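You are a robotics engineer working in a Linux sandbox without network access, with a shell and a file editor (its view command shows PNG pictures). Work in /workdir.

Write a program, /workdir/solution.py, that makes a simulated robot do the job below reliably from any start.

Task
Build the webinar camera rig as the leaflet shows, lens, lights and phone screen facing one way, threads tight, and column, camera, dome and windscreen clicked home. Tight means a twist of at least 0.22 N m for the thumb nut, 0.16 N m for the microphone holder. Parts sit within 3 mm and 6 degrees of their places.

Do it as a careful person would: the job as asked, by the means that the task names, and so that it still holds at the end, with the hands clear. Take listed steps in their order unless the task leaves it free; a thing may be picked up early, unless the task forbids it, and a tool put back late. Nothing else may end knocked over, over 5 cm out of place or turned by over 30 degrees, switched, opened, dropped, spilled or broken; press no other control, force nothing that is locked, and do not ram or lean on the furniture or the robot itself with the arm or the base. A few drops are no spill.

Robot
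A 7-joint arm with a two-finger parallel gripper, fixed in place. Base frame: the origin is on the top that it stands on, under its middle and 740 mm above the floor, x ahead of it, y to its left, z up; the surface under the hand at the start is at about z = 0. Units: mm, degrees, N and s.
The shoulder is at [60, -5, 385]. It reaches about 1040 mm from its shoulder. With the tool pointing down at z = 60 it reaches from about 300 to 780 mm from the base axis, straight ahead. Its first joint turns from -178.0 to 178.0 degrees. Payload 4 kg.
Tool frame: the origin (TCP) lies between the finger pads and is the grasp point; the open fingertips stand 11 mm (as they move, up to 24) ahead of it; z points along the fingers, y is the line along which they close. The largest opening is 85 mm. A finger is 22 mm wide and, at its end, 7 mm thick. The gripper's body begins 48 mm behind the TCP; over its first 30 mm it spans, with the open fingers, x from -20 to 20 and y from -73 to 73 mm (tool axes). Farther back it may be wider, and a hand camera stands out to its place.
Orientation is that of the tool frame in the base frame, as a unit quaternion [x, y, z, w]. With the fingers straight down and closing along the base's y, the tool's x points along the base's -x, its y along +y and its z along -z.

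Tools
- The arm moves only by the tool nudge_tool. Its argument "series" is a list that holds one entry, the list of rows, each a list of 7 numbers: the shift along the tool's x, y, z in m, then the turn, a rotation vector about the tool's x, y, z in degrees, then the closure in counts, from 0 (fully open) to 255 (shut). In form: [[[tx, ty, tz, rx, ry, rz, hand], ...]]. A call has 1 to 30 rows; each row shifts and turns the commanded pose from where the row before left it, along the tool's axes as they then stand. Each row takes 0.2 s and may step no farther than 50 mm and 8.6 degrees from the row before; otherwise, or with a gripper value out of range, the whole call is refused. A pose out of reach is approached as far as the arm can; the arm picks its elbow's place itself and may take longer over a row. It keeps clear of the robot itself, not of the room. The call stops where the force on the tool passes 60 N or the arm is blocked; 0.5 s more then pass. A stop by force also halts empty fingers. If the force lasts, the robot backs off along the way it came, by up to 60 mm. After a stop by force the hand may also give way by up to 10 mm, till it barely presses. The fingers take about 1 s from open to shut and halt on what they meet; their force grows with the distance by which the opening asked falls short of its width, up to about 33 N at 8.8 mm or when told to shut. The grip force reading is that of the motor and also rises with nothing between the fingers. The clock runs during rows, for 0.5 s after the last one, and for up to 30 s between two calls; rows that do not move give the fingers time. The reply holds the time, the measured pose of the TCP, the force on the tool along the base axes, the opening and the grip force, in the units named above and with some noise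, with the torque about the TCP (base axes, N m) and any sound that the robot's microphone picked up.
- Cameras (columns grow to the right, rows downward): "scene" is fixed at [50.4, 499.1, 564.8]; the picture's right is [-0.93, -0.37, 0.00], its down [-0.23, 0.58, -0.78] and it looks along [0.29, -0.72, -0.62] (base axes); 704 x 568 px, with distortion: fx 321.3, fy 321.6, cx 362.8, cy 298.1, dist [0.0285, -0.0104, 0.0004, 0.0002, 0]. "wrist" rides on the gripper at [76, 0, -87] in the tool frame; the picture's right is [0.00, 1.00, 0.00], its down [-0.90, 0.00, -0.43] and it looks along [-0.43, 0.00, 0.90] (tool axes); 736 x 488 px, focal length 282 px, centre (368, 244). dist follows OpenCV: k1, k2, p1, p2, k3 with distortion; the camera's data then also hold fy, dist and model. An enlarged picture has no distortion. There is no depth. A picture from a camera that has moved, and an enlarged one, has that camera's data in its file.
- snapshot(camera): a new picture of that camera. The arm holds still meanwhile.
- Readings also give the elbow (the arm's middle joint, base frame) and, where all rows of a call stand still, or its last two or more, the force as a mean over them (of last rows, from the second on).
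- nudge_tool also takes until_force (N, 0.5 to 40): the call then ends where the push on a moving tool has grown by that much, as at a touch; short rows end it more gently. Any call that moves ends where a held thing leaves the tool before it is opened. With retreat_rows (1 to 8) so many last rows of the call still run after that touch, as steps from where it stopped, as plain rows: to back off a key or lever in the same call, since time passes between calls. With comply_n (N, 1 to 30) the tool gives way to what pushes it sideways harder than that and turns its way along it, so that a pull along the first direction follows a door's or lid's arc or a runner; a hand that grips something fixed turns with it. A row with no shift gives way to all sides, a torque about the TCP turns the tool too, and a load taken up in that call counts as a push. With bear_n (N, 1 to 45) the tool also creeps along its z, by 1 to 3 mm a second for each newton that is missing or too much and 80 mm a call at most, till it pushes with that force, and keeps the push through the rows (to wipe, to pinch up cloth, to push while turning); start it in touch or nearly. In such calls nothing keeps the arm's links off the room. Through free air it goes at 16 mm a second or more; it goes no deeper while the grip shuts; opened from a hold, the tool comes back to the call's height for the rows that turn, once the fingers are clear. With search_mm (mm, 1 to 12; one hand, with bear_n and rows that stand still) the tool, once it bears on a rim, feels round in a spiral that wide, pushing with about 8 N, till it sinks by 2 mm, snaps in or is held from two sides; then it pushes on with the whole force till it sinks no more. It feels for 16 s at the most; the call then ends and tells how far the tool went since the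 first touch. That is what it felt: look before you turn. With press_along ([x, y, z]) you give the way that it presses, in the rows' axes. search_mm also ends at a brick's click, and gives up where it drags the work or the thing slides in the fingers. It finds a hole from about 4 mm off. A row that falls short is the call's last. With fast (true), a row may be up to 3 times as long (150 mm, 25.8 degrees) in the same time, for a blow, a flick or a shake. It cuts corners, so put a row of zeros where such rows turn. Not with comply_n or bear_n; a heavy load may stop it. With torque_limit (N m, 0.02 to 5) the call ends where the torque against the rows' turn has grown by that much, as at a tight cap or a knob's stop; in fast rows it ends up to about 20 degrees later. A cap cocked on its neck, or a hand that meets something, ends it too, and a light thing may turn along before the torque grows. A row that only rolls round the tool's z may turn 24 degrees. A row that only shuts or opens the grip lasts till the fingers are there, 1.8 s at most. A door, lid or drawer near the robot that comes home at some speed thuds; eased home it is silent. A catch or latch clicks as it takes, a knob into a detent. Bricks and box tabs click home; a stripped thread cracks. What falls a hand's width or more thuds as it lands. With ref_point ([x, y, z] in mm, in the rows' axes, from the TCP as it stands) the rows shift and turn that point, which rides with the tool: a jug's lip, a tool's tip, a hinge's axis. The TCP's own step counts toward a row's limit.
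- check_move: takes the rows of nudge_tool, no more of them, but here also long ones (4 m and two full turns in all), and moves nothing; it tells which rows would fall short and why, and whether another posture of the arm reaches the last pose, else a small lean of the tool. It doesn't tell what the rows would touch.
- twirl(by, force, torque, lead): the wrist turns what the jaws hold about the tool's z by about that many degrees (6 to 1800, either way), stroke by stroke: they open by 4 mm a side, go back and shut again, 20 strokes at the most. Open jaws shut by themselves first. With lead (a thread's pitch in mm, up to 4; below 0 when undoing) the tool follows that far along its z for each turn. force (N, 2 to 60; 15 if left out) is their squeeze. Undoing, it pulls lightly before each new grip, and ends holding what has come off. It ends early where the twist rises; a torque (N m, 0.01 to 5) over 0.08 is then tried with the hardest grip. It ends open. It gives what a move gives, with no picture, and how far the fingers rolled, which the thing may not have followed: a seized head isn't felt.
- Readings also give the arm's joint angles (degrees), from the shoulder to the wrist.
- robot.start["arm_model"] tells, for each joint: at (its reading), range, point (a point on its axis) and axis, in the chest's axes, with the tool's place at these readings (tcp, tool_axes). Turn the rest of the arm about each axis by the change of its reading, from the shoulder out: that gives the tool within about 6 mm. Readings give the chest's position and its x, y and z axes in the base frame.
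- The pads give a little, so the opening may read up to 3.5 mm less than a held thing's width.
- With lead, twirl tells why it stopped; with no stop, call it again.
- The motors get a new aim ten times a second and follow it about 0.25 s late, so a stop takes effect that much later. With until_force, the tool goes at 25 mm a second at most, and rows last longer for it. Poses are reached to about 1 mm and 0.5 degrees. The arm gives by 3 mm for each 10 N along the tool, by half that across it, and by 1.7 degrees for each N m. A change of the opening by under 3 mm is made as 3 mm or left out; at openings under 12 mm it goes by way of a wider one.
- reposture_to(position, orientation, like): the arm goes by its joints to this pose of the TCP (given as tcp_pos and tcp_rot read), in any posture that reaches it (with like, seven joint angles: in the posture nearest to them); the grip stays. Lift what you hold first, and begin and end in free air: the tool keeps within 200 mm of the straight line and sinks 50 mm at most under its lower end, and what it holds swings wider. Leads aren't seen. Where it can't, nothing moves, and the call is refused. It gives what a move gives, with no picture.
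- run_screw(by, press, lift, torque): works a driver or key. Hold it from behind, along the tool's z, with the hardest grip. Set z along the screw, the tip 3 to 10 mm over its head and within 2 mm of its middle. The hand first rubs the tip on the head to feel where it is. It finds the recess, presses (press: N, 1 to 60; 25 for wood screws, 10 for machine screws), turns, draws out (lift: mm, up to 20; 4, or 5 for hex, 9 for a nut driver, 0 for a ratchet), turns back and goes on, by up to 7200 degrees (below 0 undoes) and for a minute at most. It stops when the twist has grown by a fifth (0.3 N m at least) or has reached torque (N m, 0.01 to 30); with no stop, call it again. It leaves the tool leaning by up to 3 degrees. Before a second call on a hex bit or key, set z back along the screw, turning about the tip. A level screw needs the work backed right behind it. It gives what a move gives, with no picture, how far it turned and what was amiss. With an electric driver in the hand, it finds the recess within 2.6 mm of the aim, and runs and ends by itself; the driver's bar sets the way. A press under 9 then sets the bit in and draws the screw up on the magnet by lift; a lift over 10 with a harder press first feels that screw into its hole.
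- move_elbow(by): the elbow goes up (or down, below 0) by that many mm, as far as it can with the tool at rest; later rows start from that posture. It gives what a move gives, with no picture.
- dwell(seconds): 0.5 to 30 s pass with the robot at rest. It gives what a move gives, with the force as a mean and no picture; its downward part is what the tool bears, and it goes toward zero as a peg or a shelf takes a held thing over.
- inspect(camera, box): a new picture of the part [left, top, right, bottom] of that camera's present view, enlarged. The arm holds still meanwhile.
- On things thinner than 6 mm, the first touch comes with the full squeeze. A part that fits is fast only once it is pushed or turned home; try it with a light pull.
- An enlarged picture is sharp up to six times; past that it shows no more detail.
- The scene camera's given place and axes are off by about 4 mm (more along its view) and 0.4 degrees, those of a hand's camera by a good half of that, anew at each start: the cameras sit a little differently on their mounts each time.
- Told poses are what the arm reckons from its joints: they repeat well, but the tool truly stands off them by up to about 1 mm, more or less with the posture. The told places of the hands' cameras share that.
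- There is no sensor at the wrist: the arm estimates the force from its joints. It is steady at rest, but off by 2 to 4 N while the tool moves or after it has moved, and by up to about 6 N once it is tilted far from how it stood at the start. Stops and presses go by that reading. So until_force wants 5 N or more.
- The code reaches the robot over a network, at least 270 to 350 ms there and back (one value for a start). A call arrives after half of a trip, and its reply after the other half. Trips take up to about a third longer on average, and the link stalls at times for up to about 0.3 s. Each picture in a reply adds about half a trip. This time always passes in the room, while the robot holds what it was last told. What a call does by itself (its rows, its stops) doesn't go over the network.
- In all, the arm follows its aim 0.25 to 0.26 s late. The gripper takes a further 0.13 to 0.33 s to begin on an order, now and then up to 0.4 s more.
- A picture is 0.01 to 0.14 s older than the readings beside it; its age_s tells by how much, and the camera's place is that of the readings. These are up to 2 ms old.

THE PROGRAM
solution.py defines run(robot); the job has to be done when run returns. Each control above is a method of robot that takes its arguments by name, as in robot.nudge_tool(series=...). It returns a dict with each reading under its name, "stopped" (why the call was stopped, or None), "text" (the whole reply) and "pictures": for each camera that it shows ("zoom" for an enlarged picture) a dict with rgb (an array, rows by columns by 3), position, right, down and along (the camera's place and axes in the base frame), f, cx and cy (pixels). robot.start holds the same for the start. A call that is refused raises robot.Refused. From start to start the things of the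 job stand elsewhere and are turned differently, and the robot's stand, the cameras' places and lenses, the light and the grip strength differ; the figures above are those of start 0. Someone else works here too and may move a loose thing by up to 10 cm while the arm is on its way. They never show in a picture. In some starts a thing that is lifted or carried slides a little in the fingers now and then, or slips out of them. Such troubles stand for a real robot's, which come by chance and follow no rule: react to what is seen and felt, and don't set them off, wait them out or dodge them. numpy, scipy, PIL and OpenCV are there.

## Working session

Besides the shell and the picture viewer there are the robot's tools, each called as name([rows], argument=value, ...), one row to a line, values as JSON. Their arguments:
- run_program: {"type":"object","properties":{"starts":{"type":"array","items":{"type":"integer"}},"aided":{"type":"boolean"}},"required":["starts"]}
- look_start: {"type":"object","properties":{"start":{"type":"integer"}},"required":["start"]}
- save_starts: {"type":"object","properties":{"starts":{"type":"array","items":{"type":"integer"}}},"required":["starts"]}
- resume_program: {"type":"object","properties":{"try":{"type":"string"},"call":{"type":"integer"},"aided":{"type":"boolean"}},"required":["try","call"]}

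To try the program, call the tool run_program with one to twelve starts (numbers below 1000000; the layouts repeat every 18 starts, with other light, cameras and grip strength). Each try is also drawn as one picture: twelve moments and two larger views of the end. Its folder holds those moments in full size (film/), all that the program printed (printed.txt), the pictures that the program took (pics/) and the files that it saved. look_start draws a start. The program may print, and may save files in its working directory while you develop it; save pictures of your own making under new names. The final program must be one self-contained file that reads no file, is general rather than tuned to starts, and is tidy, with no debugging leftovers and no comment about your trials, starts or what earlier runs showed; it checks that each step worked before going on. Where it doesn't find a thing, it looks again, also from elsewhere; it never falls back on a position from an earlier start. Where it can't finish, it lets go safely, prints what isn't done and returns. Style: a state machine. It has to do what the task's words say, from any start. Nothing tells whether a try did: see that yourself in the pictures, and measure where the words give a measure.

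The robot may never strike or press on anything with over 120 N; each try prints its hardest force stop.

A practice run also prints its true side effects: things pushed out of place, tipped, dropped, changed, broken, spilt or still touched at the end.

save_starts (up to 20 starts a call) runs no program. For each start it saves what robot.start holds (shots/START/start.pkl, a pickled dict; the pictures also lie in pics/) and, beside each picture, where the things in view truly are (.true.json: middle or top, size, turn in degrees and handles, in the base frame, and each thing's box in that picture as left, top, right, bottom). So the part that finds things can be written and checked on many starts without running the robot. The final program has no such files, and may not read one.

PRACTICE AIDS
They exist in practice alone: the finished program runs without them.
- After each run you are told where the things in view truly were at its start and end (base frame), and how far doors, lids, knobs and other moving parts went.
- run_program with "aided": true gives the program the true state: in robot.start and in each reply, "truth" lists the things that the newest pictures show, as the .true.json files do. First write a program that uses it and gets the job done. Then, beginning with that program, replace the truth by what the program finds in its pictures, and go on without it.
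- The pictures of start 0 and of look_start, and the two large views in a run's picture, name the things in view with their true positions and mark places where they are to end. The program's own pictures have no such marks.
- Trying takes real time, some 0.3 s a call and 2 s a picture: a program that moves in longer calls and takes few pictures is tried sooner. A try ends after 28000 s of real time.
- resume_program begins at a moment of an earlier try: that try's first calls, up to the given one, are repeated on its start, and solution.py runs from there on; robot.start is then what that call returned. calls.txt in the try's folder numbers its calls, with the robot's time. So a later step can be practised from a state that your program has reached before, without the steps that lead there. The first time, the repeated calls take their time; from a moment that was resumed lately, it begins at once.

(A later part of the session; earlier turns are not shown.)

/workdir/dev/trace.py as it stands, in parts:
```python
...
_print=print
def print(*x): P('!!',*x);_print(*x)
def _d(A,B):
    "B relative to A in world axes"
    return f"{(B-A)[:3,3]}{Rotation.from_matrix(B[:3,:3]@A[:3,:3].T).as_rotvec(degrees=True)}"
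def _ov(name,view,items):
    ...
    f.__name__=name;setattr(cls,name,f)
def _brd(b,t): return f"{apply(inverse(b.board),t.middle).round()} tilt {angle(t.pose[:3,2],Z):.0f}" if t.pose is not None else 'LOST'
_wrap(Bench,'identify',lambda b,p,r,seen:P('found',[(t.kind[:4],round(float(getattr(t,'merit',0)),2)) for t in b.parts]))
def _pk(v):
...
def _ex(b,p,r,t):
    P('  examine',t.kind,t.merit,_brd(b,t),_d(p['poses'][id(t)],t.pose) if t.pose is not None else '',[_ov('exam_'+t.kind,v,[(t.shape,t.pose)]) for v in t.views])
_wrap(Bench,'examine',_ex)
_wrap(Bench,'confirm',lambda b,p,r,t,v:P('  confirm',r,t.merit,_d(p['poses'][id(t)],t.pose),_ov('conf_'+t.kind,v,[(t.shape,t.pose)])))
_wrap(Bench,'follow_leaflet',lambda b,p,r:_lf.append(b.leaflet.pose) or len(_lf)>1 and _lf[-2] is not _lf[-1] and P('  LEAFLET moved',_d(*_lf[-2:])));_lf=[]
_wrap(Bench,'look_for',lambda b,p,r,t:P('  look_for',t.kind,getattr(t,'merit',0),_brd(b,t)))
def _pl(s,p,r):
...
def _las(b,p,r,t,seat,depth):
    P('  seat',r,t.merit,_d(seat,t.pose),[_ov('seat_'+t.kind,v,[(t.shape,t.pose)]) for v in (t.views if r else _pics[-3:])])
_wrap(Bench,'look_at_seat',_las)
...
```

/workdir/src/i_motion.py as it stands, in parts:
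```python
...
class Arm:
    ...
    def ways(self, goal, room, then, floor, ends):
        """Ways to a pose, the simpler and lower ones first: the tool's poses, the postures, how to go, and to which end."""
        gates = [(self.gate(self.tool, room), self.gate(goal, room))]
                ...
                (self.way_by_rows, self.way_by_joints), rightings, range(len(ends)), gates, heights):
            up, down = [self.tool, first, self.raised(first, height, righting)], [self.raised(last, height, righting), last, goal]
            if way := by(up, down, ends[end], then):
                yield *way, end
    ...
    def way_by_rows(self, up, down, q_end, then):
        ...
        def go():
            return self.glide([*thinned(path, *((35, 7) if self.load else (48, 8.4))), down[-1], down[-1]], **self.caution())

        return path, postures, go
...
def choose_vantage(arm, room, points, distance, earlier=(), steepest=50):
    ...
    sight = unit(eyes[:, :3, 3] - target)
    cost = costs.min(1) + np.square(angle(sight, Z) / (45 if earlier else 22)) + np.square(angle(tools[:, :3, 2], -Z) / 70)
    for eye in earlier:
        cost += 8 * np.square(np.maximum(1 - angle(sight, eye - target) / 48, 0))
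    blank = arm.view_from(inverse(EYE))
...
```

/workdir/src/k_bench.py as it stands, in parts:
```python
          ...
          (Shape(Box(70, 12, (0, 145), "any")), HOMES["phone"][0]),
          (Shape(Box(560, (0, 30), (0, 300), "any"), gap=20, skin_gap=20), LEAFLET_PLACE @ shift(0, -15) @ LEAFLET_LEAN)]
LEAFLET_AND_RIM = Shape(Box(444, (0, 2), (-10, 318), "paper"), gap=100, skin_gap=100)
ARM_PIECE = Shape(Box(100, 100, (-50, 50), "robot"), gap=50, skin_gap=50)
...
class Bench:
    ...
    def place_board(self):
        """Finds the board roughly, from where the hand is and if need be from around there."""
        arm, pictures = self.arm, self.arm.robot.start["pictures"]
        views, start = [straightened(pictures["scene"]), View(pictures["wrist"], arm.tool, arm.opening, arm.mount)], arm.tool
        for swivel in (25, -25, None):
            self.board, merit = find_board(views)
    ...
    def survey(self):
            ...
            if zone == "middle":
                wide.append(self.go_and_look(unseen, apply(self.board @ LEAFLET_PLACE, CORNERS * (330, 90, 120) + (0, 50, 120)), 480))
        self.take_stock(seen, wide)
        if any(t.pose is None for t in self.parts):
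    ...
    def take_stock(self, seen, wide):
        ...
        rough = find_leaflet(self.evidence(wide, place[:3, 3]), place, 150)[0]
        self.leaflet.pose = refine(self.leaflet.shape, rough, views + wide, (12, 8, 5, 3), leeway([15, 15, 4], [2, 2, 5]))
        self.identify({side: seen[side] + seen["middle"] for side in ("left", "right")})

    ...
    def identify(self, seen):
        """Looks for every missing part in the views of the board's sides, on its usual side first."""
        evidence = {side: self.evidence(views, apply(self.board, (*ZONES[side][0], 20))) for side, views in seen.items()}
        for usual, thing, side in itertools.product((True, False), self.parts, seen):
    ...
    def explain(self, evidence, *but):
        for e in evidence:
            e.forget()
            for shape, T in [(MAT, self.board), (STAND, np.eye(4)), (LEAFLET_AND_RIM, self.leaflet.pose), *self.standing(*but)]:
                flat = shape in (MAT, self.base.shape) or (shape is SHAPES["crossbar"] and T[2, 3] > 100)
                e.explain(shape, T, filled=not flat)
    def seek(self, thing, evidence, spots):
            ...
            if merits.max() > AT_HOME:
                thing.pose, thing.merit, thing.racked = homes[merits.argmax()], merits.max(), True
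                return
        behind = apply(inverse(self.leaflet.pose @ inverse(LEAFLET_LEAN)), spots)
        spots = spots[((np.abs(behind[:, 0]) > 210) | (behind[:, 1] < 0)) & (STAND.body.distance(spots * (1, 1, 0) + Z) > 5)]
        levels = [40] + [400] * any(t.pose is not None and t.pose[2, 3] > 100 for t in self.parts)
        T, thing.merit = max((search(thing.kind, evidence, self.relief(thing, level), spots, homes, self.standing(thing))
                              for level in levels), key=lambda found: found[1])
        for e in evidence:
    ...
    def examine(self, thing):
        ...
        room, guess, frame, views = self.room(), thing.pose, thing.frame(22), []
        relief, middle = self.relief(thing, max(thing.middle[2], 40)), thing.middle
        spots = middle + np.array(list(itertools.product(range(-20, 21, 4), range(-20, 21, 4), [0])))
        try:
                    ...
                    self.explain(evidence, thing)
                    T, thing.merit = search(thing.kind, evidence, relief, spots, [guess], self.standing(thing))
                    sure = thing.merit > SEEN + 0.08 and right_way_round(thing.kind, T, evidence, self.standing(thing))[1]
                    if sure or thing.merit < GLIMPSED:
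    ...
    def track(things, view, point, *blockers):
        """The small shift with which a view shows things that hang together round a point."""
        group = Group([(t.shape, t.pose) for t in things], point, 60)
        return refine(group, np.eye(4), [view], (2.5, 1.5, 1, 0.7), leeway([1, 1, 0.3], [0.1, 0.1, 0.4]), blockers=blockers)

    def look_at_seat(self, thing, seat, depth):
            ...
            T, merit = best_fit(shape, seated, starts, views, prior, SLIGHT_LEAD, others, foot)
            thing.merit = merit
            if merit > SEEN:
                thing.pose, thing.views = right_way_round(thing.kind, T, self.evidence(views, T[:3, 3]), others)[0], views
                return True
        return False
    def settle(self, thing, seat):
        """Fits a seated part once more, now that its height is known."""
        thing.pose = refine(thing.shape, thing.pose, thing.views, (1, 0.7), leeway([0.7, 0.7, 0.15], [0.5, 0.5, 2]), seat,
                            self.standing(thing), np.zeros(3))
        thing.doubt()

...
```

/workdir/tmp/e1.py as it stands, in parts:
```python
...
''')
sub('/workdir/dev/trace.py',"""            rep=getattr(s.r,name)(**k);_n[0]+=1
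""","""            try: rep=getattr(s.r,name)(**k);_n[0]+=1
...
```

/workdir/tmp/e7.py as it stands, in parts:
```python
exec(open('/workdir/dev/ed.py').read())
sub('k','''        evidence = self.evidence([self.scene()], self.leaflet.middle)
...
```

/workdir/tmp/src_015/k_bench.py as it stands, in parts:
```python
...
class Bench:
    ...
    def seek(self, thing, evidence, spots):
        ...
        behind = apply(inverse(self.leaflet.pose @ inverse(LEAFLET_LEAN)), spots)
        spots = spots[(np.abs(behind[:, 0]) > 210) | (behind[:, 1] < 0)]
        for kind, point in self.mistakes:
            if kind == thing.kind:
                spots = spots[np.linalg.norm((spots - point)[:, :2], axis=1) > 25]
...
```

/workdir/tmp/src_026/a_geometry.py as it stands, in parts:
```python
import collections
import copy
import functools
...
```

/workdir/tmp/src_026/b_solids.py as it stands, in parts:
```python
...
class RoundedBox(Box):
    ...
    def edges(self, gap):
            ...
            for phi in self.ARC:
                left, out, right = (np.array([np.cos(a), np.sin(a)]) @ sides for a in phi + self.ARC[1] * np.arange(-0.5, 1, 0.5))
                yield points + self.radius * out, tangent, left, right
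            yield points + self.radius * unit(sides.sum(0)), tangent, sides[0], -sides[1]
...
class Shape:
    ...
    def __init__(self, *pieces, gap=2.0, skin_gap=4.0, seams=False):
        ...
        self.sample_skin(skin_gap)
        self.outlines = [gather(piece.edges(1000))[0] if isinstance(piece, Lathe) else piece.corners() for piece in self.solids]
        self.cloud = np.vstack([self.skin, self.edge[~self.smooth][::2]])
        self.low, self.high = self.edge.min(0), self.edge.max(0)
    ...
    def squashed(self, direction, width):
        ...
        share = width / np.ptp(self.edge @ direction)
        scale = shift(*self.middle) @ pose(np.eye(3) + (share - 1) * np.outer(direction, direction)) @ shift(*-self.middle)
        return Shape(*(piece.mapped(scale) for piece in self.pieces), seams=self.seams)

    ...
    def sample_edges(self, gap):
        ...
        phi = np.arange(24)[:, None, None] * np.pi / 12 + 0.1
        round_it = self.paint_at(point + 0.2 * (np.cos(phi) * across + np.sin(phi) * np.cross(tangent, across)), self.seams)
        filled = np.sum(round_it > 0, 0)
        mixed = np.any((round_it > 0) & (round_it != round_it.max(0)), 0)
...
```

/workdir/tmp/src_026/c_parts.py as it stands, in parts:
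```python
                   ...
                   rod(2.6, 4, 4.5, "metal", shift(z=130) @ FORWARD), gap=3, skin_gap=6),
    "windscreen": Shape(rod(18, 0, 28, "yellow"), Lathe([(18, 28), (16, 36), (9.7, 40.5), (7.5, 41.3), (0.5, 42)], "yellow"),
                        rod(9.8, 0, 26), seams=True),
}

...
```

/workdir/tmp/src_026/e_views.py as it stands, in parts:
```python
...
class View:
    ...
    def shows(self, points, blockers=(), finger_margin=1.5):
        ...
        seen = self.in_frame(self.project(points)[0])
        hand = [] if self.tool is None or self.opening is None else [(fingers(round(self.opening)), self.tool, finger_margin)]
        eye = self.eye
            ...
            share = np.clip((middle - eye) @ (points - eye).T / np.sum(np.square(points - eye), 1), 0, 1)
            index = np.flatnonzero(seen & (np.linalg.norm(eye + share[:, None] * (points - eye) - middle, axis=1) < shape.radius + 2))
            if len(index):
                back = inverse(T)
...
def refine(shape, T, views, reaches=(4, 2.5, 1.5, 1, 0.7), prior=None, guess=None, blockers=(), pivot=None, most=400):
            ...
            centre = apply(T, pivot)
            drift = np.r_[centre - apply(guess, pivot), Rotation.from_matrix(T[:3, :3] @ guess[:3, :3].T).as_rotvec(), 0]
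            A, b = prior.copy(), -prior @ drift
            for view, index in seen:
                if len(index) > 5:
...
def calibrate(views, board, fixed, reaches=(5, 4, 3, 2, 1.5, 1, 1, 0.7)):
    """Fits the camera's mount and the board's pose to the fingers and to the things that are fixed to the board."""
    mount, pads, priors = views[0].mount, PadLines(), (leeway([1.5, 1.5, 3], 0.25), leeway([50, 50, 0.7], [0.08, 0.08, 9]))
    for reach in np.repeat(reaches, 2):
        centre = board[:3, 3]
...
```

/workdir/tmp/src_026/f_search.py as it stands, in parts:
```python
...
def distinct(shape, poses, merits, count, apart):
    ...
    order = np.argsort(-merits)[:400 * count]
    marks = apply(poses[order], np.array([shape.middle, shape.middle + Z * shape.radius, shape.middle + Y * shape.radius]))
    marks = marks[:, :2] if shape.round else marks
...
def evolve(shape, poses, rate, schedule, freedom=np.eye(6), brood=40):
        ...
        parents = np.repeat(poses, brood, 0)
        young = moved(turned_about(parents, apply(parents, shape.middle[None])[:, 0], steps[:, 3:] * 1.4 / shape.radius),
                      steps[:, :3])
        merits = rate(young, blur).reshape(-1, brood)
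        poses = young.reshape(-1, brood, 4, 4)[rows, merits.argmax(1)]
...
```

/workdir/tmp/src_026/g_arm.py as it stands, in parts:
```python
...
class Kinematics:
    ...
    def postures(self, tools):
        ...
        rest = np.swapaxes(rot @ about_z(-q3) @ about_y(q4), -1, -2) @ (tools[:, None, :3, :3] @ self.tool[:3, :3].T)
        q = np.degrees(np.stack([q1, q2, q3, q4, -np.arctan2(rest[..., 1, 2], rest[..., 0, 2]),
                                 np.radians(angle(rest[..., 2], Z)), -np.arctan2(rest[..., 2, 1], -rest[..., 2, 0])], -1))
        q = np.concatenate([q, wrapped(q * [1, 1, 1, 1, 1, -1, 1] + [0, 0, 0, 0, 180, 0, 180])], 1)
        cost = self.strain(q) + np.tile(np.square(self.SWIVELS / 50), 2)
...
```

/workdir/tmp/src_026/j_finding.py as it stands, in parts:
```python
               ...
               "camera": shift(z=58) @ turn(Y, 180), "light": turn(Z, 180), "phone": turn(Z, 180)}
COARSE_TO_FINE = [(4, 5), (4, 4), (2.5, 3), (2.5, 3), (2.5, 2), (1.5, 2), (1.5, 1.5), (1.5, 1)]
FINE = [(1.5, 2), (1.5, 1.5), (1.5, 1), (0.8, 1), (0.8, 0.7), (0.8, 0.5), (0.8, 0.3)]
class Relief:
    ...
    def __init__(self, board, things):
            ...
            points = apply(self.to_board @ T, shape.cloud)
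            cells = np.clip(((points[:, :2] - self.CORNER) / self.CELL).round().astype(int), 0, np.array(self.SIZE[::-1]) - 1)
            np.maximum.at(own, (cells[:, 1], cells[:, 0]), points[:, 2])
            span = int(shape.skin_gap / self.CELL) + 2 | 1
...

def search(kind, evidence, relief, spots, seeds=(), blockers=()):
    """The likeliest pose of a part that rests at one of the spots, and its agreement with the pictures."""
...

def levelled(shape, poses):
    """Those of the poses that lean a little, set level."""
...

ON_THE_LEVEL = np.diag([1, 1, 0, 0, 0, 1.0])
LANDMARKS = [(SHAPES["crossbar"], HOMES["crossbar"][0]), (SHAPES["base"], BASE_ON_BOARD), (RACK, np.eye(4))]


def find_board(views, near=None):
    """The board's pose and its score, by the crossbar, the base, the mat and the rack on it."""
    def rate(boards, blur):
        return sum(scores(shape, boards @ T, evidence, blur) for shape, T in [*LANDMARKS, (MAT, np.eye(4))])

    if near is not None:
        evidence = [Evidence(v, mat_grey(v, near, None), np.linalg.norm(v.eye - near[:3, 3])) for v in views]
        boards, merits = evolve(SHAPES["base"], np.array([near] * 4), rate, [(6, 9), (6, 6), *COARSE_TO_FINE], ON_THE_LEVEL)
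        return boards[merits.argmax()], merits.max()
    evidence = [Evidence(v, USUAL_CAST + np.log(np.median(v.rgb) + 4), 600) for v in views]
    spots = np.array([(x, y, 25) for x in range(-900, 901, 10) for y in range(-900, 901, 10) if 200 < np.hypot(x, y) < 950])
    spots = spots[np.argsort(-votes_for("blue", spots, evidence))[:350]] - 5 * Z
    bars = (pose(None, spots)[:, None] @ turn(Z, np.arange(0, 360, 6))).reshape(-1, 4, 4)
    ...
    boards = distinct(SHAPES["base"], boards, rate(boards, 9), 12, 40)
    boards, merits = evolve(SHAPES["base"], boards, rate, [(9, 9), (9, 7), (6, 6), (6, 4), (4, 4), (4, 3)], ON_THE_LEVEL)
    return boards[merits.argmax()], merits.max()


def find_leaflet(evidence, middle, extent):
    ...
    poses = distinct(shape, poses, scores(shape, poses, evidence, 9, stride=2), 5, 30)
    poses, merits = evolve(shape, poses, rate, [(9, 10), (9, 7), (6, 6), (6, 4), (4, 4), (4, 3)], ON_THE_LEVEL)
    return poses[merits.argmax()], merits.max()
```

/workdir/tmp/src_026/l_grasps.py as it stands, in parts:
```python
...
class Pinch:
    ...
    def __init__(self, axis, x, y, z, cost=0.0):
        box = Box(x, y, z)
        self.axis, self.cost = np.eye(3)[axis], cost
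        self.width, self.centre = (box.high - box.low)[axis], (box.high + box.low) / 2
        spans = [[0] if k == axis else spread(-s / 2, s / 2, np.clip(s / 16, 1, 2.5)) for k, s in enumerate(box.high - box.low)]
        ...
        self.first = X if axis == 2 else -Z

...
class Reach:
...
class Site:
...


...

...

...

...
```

```bash
cd /workdir && export OMP_NUM_THREADS=1; cp -r src tmp/src_pre_tidy; cat > tmp/e8.py <<'EOF'
exec(open('/workdir/dev/ed.py').read())
sub('a','import collections\n','''"""Builds the webinar camera rig.

Things are found by fitting solid models of them to the edges and colours in the pictures. For each step of the leaflet
a planner picks a grasp that suits both the part's place and its seat, if need be by way of a rest on the board.
The state machine, Builder, at the end of the file does the steps, checks each one and recovers from mishaps.
"""

import collections
''')
sub('b','''                left, out, right = (np.array([np.cos(a), np.sin(a)]) @ sides for a in phi + self.ARC[1] * np.arange(-0.5, 1, 0.5))
''','''                facet = phi + self.ARC[1] * np.array([-0.5, 0, 0.5])
                left, out, right = np.column_stack([np.cos(facet), np.sin(facet)]) @ sides
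''')
sub('b','''        self.outlines = [gather(piece.edges(1000))[0] if isinstance(piece, Lathe) else piece.corners() for piece in self.solids]''',
'''        self.outlines = [gather(piece.edges(1000))[0] if isinstance(piece, Lathe) else piece.corners()
                         for piece in self.solids]''')
sub('b','''        scale = shift(*self.middle) @ pose(np.eye(3) + (share - 1) * np.outer(direction, direction)) @ shift(*-self.middle)
''','''        flatten = pose(np.eye(3) + (share - 1) * np.outer(direction, direction))
        scale = shift(*self.middle) @ flatten @ shift(*-self.middle)
''')
sub('b','''        round_it = self.paint_at(point + 0.2 * (np.cos(phi) * across + np.sin(phi) * np.cross(tangent, across)), self.seams)
''','''        ring = np.cos(phi) * across + np.sin(phi) * np.cross(tangent, across)
        round_it = self.paint_at(point + 0.2 * ring, self.seams)
''')
sub('c','''    "windscreen": Shape(rod(18, 0, 28, "yellow"), Lathe([(18, 28), (16, 36), (9.7, 40.5), (7.5, 41.3), (0.5, 42)], "yellow"),
                        rod(9.8, 0, 26), seams=True),''','''    "windscreen": Shape(
        rod(18, 0, 28, "yellow"), Lathe([(18, 28), (16, 36), (9.7, 40.5), (7.5, 41.3), (0.5, 42)], "yellow"),
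        rod(9.8, 0, 26), seams=True),''')
sub('e','''        hand = [] if self.tool is None or self.opening is None else [(fingers(round(self.opening)), self.tool, finger_margin)]''',
'''        hand = [] if self.tool is None else [(fingers(round(self.opening)), self.tool, finger_margin)]''')
sub('e','''            index = np.flatnonzero(seen & (np.linalg.norm(eye + share[:, None] * (points - eye) - middle, axis=1) < shape.radius + 2))
''','''            miss = np.linalg.norm(eye + share[:, None] * (points - eye) - middle, axis=1)
            index = np.flatnonzero(seen & (miss < shape.radius + 2))
''')
sub('e','''            drift = np.r_[centre - apply(guess, pivot), Rotation.from_matrix(T[:3, :3] @ guess[:3, :3].T).as_rotvec(), 0]
            A, b = prior.copy(), -prior @ drift
''','''            turned = Rotation.from_matrix(T[:3, :3] @ guess[:3, :3].T).as_rotvec()
            A, b = prior.copy(), -prior @ np.r_[centre - apply(guess, pivot), turned, 0]
''')
sub('e','''    mount, pads, priors = views[0].mount, PadLines(), (leeway([1.5, 1.5, 3], 0.25), leeway([50, 50, 0.7], [0.08, 0.08, 9]))
''','''    mount, pads = views[0].mount, PadLines()
    priors = leeway([1.5, 1.5, 3], 0.25), leeway([50, 50, 0.7], [0.08, 0.08, 9])
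''')
sub('f','''    marks = apply(poses[order], np.array([shape.middle, shape.middle + Z * shape.radius, shape.middle + Y * shape.radius]))''',
'''    marks = apply(poses[order], shape.middle + shape.radius * np.array([0 * Z, Z, Y]))''')
sub('f','''        young = moved(turned_about(parents, apply(parents, shape.middle[None])[:, 0], steps[:, 3:] * 1.4 / shape.radius),
                      steps[:, :3])
''','''        middles = apply(parents, shape.middle[None])[:, 0]
        young = moved(turned_about(parents, middles, steps[:, 3:] * 1.4 / shape.radius), steps[:, :3])
''')
sub('g','''        q = np.degrees(np.stack([q1, q2, q3, q4, -np.arctan2(rest[..., 1, 2], rest[..., 0, 2]),
                                 np.radians(angle(rest[..., 2], Z)), -np.arctan2(rest[..., 2, 1], -rest[..., 2, 0])], -1))
''','''        q5, q6 = -np.arctan2(rest[..., 1, 2], rest[..., 0, 2]), np.radians(angle(rest[..., 2], Z))
        q = np.degrees(np.stack([q1, q2, q3, q4, q5, q6, -np.arctan2(rest[..., 2, 1], -rest[..., 2, 0])], -1))
''')
sub('i','''"""Ways to a pose, the simpler and lower ones first: the tool's poses, the postures, how to go, and to which end."""''',
'''"""Ways to a pose, the simpler and lower first: the tool's poses, the postures, how to go, and to which end."""''')
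sub('i','''            up, down = [self.tool, first, self.raised(first, height, righting)], [self.raised(last, height, righting), last, goal]
''','''            up = [self.tool, first, self.raised(first, height, righting)]
            down = [self.raised(last, height, righting), last, goal]
''')
sub('i','''            return self.glide([*thinned(path, *((35, 7) if self.load else (48, 8.4))), down[-1], down[-1]], **self.caution())
''','''            rows = thinned(path, 35, 7) if self.load else thinned(path, 48, 8.4)
            return self.glide([*rows, down[-1], down[-1]], **self.caution())
''')
sub('i','''    cost = costs.min(1) + np.square(angle(sight, Z) / (45 if earlier else 22)) + np.square(angle(tools[:, :3, 2], -Z) / 70)
''','''    cost = costs.min(1) + np.square(angle(sight, Z) / (45 if earlier else 22))
    cost += np.square(angle(tools[:, :3, 2], -Z) / 70)
''')
sub('j','''            cells = np.clip(((points[:, :2] - self.CORNER) / self.CELL).round().astype(int), 0, np.array(self.SIZE[::-1]) - 1)
''','''            cells = ((points[:, :2] - self.CORNER) / self.CELL).round().astype(int)
            cells = np.clip(cells, 0, np.array(self.SIZE[::-1]) - 1)
''')
between('j','def search(kind','def levelled','''def resting_poses(kind, evidence, relief, spots):
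    """Poses in which a part could lie at the spots that show its paint, the likeliest first."""
    shape, (paint, ups) = SHAPES[kind], CLUES[kind]
    spots = np.column_stack([spots[:, :2], relief.under(spots[None], relief.low)[0]])
    spots[(spots[:, 2] > 24) & (spots[:, 2] < 140), 2] = 24
    if paint:
        middles = spots + Z * np.clip(np.min(shape.high - shape.low) / 1.5, 0, 22)
        votes = votes_for(paint, middles, evidence)
        if kind == "light":
            votes = np.maximum(votes, votes_for("lamp", middles, evidence) - 0.3)
        spots = spots[np.argsort(-votes)[:int(shape.radius ** 2 / (3 if paint == "black" else 12)) + 25]]
    turns = standings(ups, np.clip(700 / shape.radius, 9, 24), shape.round)
    poses = relief.rest(shape, turns, spots, 160000)
    return poses[np.argsort(-scores(shape, poses, evidence, 4, stride=3))[:12000]]


def search(kind, evidence, relief, spots, seeds=(), blockers=()):
    """The likeliest pose of a part that rests at one of the spots, and its agreement with the pictures."""
    def rate(tried, blur):
        return scores(shape, tried, evidence, blur) - relief.misfit(shape, tried) + 0.02 * tried[:, 2, 2]

    shape, poses = SHAPES[kind], resting_poses(kind, evidence, relief, spots)
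    upright, apart = poses[:, 2, 2] > 0.95, 0.2 * shape.radius
    groups = [(poses[upright][:1000], 8), (poses[~upright][:4000], 28)]
    poses = [distinct(shape, group, rate(group, 4), count, 1.5 * apart) for group, count in groups if len(group)]
    poses, merits = evolve(shape, np.concatenate(poses), rate, COARSE_TO_FINE)
    poses, merits = evolve(shape, np.array([*distinct(shape, poses, merits, 8, apart), *seeds]), rate, FINE)
    rivals = [*distinct(shape, poses, merits, 3, apart), *half_turns(shape, poses[merits.argmax()]) * 2]
    poses, merits = evolve(shape, np.array(rivals), rate, COARSE_TO_FINE[2:5] + FINE)
    close = merits > merits.max() - 0.4
    rivals = distinct(shape, poses[close], merits[close], 6, apart)
    views, prior = [e.view for e in evidence], leeway(1.5, 4)
    fits = np.array([refine(shape, T, views, reaches, prior, blockers=blockers, most=200)
                     for T in (*rivals, *seeds, *levelled(shape, rivals[:3])) for reaches in ((1.5, 1), (3, 2, 1))])
    explained, lengths = accounts(shape, fits, views, blockers)
    merits = supports(shape, fits, views, blockers) + 0.25 * rate(fits, 1.5) + 0.6 * explained / (lengths.mean() + 10)
    T = right_way_round(kind, fits[merits.argmax()], evidence, blockers)[0]
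    T = refine(shape, T, views, (1, 0.7), prior, blockers=blockers)
    return T, agreement(shape, T, views, blockers)


''')
sub('j','''        boards, merits = evolve(SHAPES["base"], np.array([near] * 4), rate, [(6, 9), (6, 6), *COARSE_TO_FINE], ON_THE_LEVEL)
        return boards[merits.argmax()], merits.max()
''','''        return best_on_level(SHAPES["base"], np.array([near] * 4), rate, [(6, 9), (6, 6), *COARSE_TO_FINE])
''')
sub('j','''    spots = np.array([(x, y, 25) for x in range(-900, 901, 10) for y in range(-900, 901, 10) if 200 < np.hypot(x, y) < 950])
''','''    grid = itertools.product(range(-900, 901, 10), repeat=2)
    spots = np.array([(x, y, 25) for x, y in grid if 200 < np.hypot(x, y) < 950])
''')
sub('j','''    boards, merits = evolve(SHAPES["base"], boards, rate, [(9, 9), (9, 7), (6, 6), (6, 4), (4, 4), (4, 3)], ON_THE_LEVEL)
    return boards[merits.argmax()], merits.max()
''','''    return best_on_level(SHAPES["base"], boards, rate, FAR_TO_COARSE)
''')
sub('j','''    poses, merits = evolve(shape, poses, rate, [(9, 10), (9, 7), (6, 6), (6, 4), (4, 4), (4, 3)], ON_THE_LEVEL)
    return poses[merits.argmax()], merits.max()
''','''    return best_on_level(shape, poses, rate, FAR_TO_COARSE)
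''')
sub('j','''ON_THE_LEVEL = np.diag([1, 1, 0, 0, 0, 1.0])
LANDMARKS = [(SHAPES["crossbar"], HOMES["crossbar"][0]), (SHAPES["base"], BASE_ON_BOARD), (RACK, np.eye(4))]
''','''LANDMARKS = [(SHAPES["crossbar"], HOMES["crossbar"][0]), (SHAPES["base"], BASE_ON_BOARD), (RACK, np.eye(4))]


def best_on_level(shape, poses, rate, schedule):
    """The best pose, and its score, that comes of sliding and turning some poses on the desk."""
    poses, merits = evolve(shape, poses, rate, schedule, np.diag([1, 1, 0, 0, 0, 1.0]))
    return poses[merits.argmax()], merits.max()
''')
sub('j','COARSE_TO_FINE = [','FAR_TO_COARSE = [(9, 9), (9, 7), (6, 6), (6, 4), (4, 4), (4, 3)]\nCOARSE_TO_FINE = [')
sub('k','''          (Shape(Box(560, (0, 30), (0, 300), "any"), gap=20, skin_gap=20), LEAFLET_PLACE @ shift(0, -15) @ LEAFLET_LEAN)]''',
'''          (Shape(Box(560, (0, 30), (0, 300), "any"), gap=20, skin_gap=20),
           LEAFLET_PLACE @ shift(0, -15) @ LEAFLET_LEAN)]''')
sub('k','''        arm, pictures = self.arm, self.arm.robot.start["pictures"]
        views, start = [straightened(pictures["scene"]), View(pictures["wrist"], arm.tool, arm.opening, arm.mount)], arm.tool
''','''        arm, pictures, start = self.arm, self.arm.robot.start["pictures"], self.arm.tool
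        views = [straightened(pictures["scene"]), View(pictures["wrist"], start, arm.opening, arm.mount)]
''')
sub('k','''                wide.append(self.go_and_look(unseen, apply(self.board @ LEAFLET_PLACE, CORNERS * (330, 90, 120) + (0, 50, 120)), 480))
''','''                backdrop = apply(self.board @ LEAFLET_PLACE, CORNERS * (330, 90, 120) + (0, 50, 120))
                wide.append(self.go_and_look(unseen, backdrop, 480))
''')
sub('k','''        self.leaflet.pose = refine(self.leaflet.shape, rough, views + wide, (12, 8, 5, 3), leeway([15, 15, 4], [2, 2, 5]))
''','''        prior = leeway([15, 15, 4], [2, 2, 5])
        self.leaflet.pose = refine(self.leaflet.shape, rough, views + wide, (12, 8, 5, 3), prior)
''')
sub('k','''        evidence = {side: self.evidence(views, apply(self.board, (*ZONES[side][0], 20))) for side, views in seen.items()}''',
'''        evidence = {side: self.evidence(seen[side], apply(self.board, (*ZONES[side][0], 20))) for side in seen}''')
sub('k','''        for e in evidence:
            e.forget()
            for shape, T in [(MAT, self.board), (STAND, np.eye(4)), (LEAFLET_AND_RIM, self.leaflet.pose), *self.standing(*but)]:
''','''        known = [(MAT, self.board), (STAND, np.eye(4)), (LEAFLET_AND_RIM, self.leaflet.pose), *self.standing(*but)]
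        for e in evidence:
            e.forget()
            for shape, T in known:
''')
sub('k','''        spots = spots[((np.abs(behind[:, 0]) > 210) | (behind[:, 1] < 0)) & (STAND.body.distance(spots * (1, 1, 0) + Z) > 5)]
''','''        spots = spots[(np.abs(behind[:, 0]) > 210) | (behind[:, 1] < 0)]
        spots = spots[STAND.body.distance(spots * (1, 1, 0) + Z) > 5]
''')
sub('k','thing.pose, thing.merit, thing.racked = homes[merits.argmax()], merits.max(), True','thing.pose, thing.racked = homes[merits.argmax()], True')
sub('k','''        T, thing.merit = max((search(thing.kind, evidence, self.relief(thing, level), spots, homes, self.standing(thing))
                              for level in levels), key=lambda found: found[1])''','''        T, merit = max((search(thing.kind, evidence, self.relief(thing, level), spots, homes, self.standing(thing))
                        for level in levels), key=lambda found: found[1])''')
sub('k','''        relief, middle = self.relief(thing, max(thing.middle[2], 40)), thing.middle
''','''        relief, middle, others = self.relief(thing, max(thing.middle[2], 40)), thing.middle, self.standing(thing)
''')
sub('k','''search(thing.kind, evidence, relief, spots, [guess], self.standing(thing))''','search(thing.kind, evidence, relief, spots, [guess], others)')
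sub('k','''right_way_round(thing.kind, T, evidence, self.standing(thing))[1]''','right_way_round(thing.kind, T, evidence, others)[1]')
sub('k','            thing.merit = merit\n','')
sub('k','thing.merit','merit')
sub('k','''        group = Group([(t.shape, t.pose) for t in things], point, 60)
        return refine(group, np.eye(4), [view], (2.5, 1.5, 1, 0.7), leeway([1, 1, 0.3], [0.1, 0.1, 0.4]), blockers=blockers)''',
'''        group, prior = Group([(t.shape, t.pose) for t in things], point, 60), leeway([1, 1, 0.3], [0.1, 0.1, 0.4])
        return refine(group, np.eye(4), [view], (2.5, 1.5, 1, 0.7), prior, blockers=blockers)''')
sub('k','''                thing.pose, thing.views = right_way_round(thing.kind, T, self.evidence(views, T[:3, 3]), others)[0], views
''','''                thing.pose = right_way_round(thing.kind, T, self.evidence(views, T[:3, 3]), others)[0]
                thing.views = views
''')
sub('k','''        thing.pose = refine(thing.shape, thing.pose, thing.views, (1, 0.7), leeway([0.7, 0.7, 0.15], [0.5, 0.5, 2]), seat,
                            self.standing(thing), np.zeros(3))
''','''        prior, others = leeway([0.7, 0.7, 0.15], [0.5, 0.5, 2]), self.standing(thing)
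        thing.pose = refine(thing.shape, thing.pose, thing.views, (1, 0.7), prior, seat, others, np.zeros(3))
''')
sub('l','''        self.axis, self.cost = np.eye(3)[axis], cost
        self.width, self.centre = (box.high - box.low)[axis], (box.high + box.low) / 2
        spans = [[0] if k == axis else spread(-s / 2, s / 2, np.clip(s / 16, 1, 2.5)) for k, s in enumerate(box.high - box.low)]
        self.patch, self.size = np.array(list(itertools.product(*spans))), box.high - box.low
''','''        self.axis, self.cost, self.size = np.eye(3)[axis], cost, box.high - box.low
        self.width, self.centre = self.size[axis], (box.high + box.low) / 2
        spans = [[0] if k == axis else spread(-s / 2, s / 2, np.clip(s / 16, 1, 2.5)) for k, s in enumerate(self.size)]
        self.patch = np.array(list(itertools.product(*spans)))
''')
sub('l','''Pinch(1, (20, 75), 30, (0, 10)), Pinch(1, (-75, -20), 30, (0, 10))]),''','''Pinch(1, (20, 75), 30, (0, 10)),
                            Pinch(1, (-75, -20), 30, (0, 10))]),''')
sub('l','''Pinch(1, 36, (-2, 12), (25, 73)), Pinch(2, (7, 37), 24, (17, 73), 1),
                        Pinch(2, (-37, -7), 24, (17, 73), 1), Pinch(0, 10, 10, (0, 17), 3)]),''','''Pinch(1, 36, (-2, 12), (25, 73)),
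                        Pinch(2, (7, 37), 24, (17, 73), 1), Pinch(2, (-37, -7), 24, (17, 73), 1),
                        Pinch(0, 10, 10, (0, 17), 3)]),''')
sub('l','  # the grid includes the grasp that just clears the ground','  # the grasp that just clears the ground')
sub('l','''        lever = HANDLING[kind][0] * np.linalg.norm(spots + centre - heart, axis=1) + 150 * np.abs((spots + centre - axis) @ across)
''','''        lever = HANDLING[kind][0] * np.linalg.norm(spots + centre - heart, axis=1)
        lever += 150 * np.abs((spots + centre - axis) @ across)
''')
sub('l','''        cost += np.square(np.maximum(7 + centre[:, 1] - tip, 0) / 4) + np.square(np.maximum(tip - centre[:, 1] - 15, 0) / 5)
''','''        depth = tip - centre[:, 1]
        cost += np.square(np.maximum(7 - depth, 0) / 4) + np.square(np.maximum(depth - 15, 0) / 5)
''')
sub('l','''            near = points[np.all(np.abs(points - middle - (low + high) / 2) < half + (high - low) / 2 + enough, 1)] - middle
''','''            near = points - middle
            near = near[np.all((near > low - half - enough) & (near < high + half + enough), 1)]
''')
sub('l','''        starts = evolve(shape, starts, lambda tried, blur: scores(shape, tried, [evidence], blur), COARSE_TO_FINE, freedom)[0]
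''','''        starts = evolve(shape, starts, lambda tried, blur: scores(shape, tried, [evidence], blur),
                        COARSE_TO_FINE, freedom)[0]
''')
sub('l','''            postures, strains = self.kin.postures(np.concatenate([tools, moved(tools, (self.rise + 6) * Z), tools @ BACK]))
''','''            stations = np.concatenate([tools, moved(tools, (self.rise + 6) * Z), tools @ BACK])
            postures, strains = self.kin.postures(stations)
''')
between('l','RESTS = {','\n\ndef centred','''RESTS = {"holder": [Z, X], "column": tilts(86.3), "crossbar": [Z], "washer": [Z], "nut": [Z, X],
         "camera": [Z, -Y, X, -X], "dome": [Z, X], "light": [Y, -Y, X, -X], "diffuser": [Y], "cradle": [Z, Y],
         "microphone": [Z, X], "phone": [Y, -Y, Z], "windscreen": [Z, X]}
''')
between('l','        level, room = relief.under(points, flat)','            if len(chosen) == 2','''        level, room = relief.under(points, flat).min(1), relief.under(points, loose)
        cost = handy + np.square(ramp(level, 25, 0)) + 8 * np.mean(np.square(ramp(room, 50, 0)), 1)
        footprint, chosen = 4 * np.unique(np.round(apply(T, shape.cloud) * (0.25, 0.25, 0)), axis=0), []
        for spot in spots[level >= 5][np.argsort(cost[level >= 5])]:
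            elsewhere = all(np.linalg.norm(spot - other) > 110 for other in chosen)
            if elsewhere and relief.under((spot + footprint)[None], flat).min() > 3:
                chosen.append(spot)
                yield moved(T, spot)
''')
sub('l','''        return Site(step.kind, moved(self.goal, lowest * Z), step.depth + HOVER - lowest, room, self.arm, ((RELEASE, 0),))
''','''        rise = step.depth + HOVER - lowest
        return Site(step.kind, moved(self.goal, lowest * Z), rise, room, self.arm, ((RELEASE, 0),))
''')
sub('l','''        room, best = self.room(), None
        start = self.start(room, askew=True)
        for rest in self.rests(turn(Z, np.arange(-60, 61, 30)) @ pose(self.part.pose[:3, :3]), self.room(later=True), askew=True):
''','''        start, best = self.start(self.room(), askew=True), None
        turns = turn(Z, np.arange(-60, 61, 30)) @ pose(self.part.pose[:3, :3])
        for rest in self.rests(turns, self.room(later=True), askew=True):
''')
sub('l','''        near = [t for t in others if min(np.linalg.norm(t.middle - p) for p in (self.part.middle, self.goal[:3, 3])) < 170]
''','''        places = np.array([self.part.middle, self.goal[:3, 3]])
        near = [t for t in others if np.linalg.norm(places - t.middle, axis=1).min() < 170]
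''')
sub('l','''        anyhow = np.reshape(self.rest_poses(turn(Z, np.arange(0, 360, 45)) @ turn(Y, 180) @ pose(held[:3, :3])), (-1, 4, 4))
''','''        hanging = turn(Z, np.arange(0, 360, 45)) @ turn(Y, 180) @ pose(held[:3, :3])
        anyhow = np.reshape(self.rest_poses(hanging), (-1, 4, 4))
''')
sub('n','''        for T in itertools.islice(planner.placings(self.held, poses, move.end_slack, 1.5 * (np.arange(len(poses)) > 0)), 4):
''','''        unplanned = 1.5 * (np.arange(len(poses)) > 0)
        for T in itertools.islice(planner.placings(self.held, poses, move.end_slack, unplanned), 4):
''')
sub('n','''"""Pushes a part that has caught on its way in; if it won't sink, feels round for the hole and squares it again."""''','''"""Pushes a part that has caught on its way in; if it won't sink, feels round for the hole and squares it."""''')
sub('n','''        if entered and not step.twist and (height > 2.5 or (step.click and not part.clicked)) and self.may_try("presses"):
            return self.press
        if not entered or height > 2.5 or (sway(part.shape, seat, part.pose) > 2 and not step.click and self.may_try("rightings")):
''','''        proud = height > 2.5
        if entered and not step.twist and (proud or (step.click and not part.clicked)) and self.may_try("presses"):
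            return self.press
        crooked = sway(part.shape, seat, part.pose) > 2 and not step.click
        if not entered or proud or (crooked and self.may_try("rightings")):
''')
sub('n','''            except Trouble as trouble:''','''            except (Trouble, ValueError, IndexError, cv2.error) as trouble:''')
T='/workdir/dev/trace.py'
sub(T,"def _brd(b,t):","""def _m(b,t,views=None):
    views=views or t.views
    return agreement(t.shape,t.pose,views,b.standing(t)) if t.pose is not None and views else 0.
def _brd(b,t):""")
sub(T,"[(t.kind[:4],round(float(getattr(t,'merit',0)),2)) for t in b.parts]","[t.kind for t in b.parts if t.pose is None]")
sub(T,"t.kind,t.merit,_brd","t.kind,_m(b,t),_brd")
sub(T,"r,t.merit,_d(p[","r,_m(b,t,[v]),_d(p[")
sub(T,"t.kind,getattr(t,'merit',0),_brd","t.kind,_brd")
sub(T,"P('  seat',r,t.merit,","P('  seat',r,_m(b,t,t.views if r else _pics[-3:]),")
sub(T,"def print(*x): P('!!',*x);_print(*x)","""def print(*x):
    import sys,traceback
    P('!!',*x);_print(*x)
    if sys.exception() and not isinstance(sys.exception(),Trouble): P(traceback.format_exc());_print('BUG')""")
EOF
python3 tmp/e8.py; awk 'length>120 {print substr(FILENAME,5,1)": "$0}' src/*.py; python3 dev/build.py dev/trace.py; (timeout 280 python3 tmp/p6.py 025_55 328 78 > tmp/o1.txt 2>&1 &); timeout 300 python3 tmp/s5.py 026_60 026_62; cat tmp/o1.txt; timeout 100 python3 tmp/d3.py 025_56 395 90 8 light | cut -c1-150 | tail -4
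```

```text
3021 lines
False 5.6 tilt 15>75 w 56.0 [-274.  -32.   45.] [1. 0. 0.] [0.5 0.9 0. ] 6
True 9.6 tilt 30>90 w 56.0 [115.  90. 142.] [-0. -0.  1.] [0. 0. 1.] 2
[np.float64(3.3575074414060992)]
ends [array([115.16,  70.54,   0.07,  97.14,  35.26,  99.73, -83.63]), array([125.16,  71.33,  14.96,  97.56,  28.52,  93.03, -72.76]), array([134.51,
REPOSTURE [ 62.58  39.73  32.77  40.24 -20.87 103.89 -71.48] [107.42  21.64  -6.18  96.99  35.27 112.16 -57.38] dev 61.95518283596381 84.5375446643081
True [39]Traceback (most recent call last):
  File "/workdir/tmp/s5.py", line 13, in <module>
    if not p.racked: line+=f'{p.kind[:3]} {p.merit:.2f} '
                                           ^^^^^^^
AttributeError: 'Thing' object has no attribute 'merit'
```

```bash
cd /workdir && python3 dev/build.py dev/trace.py && wc -l solution.py && ls runs | tail -8 && cat dev/resume.txt 2>/dev/null
```

```text
3021 lines
3021 solution.py
025_start58
025_start59
026_start60
026_start61
026_start62
026_start63
026_start64
026_start73
```

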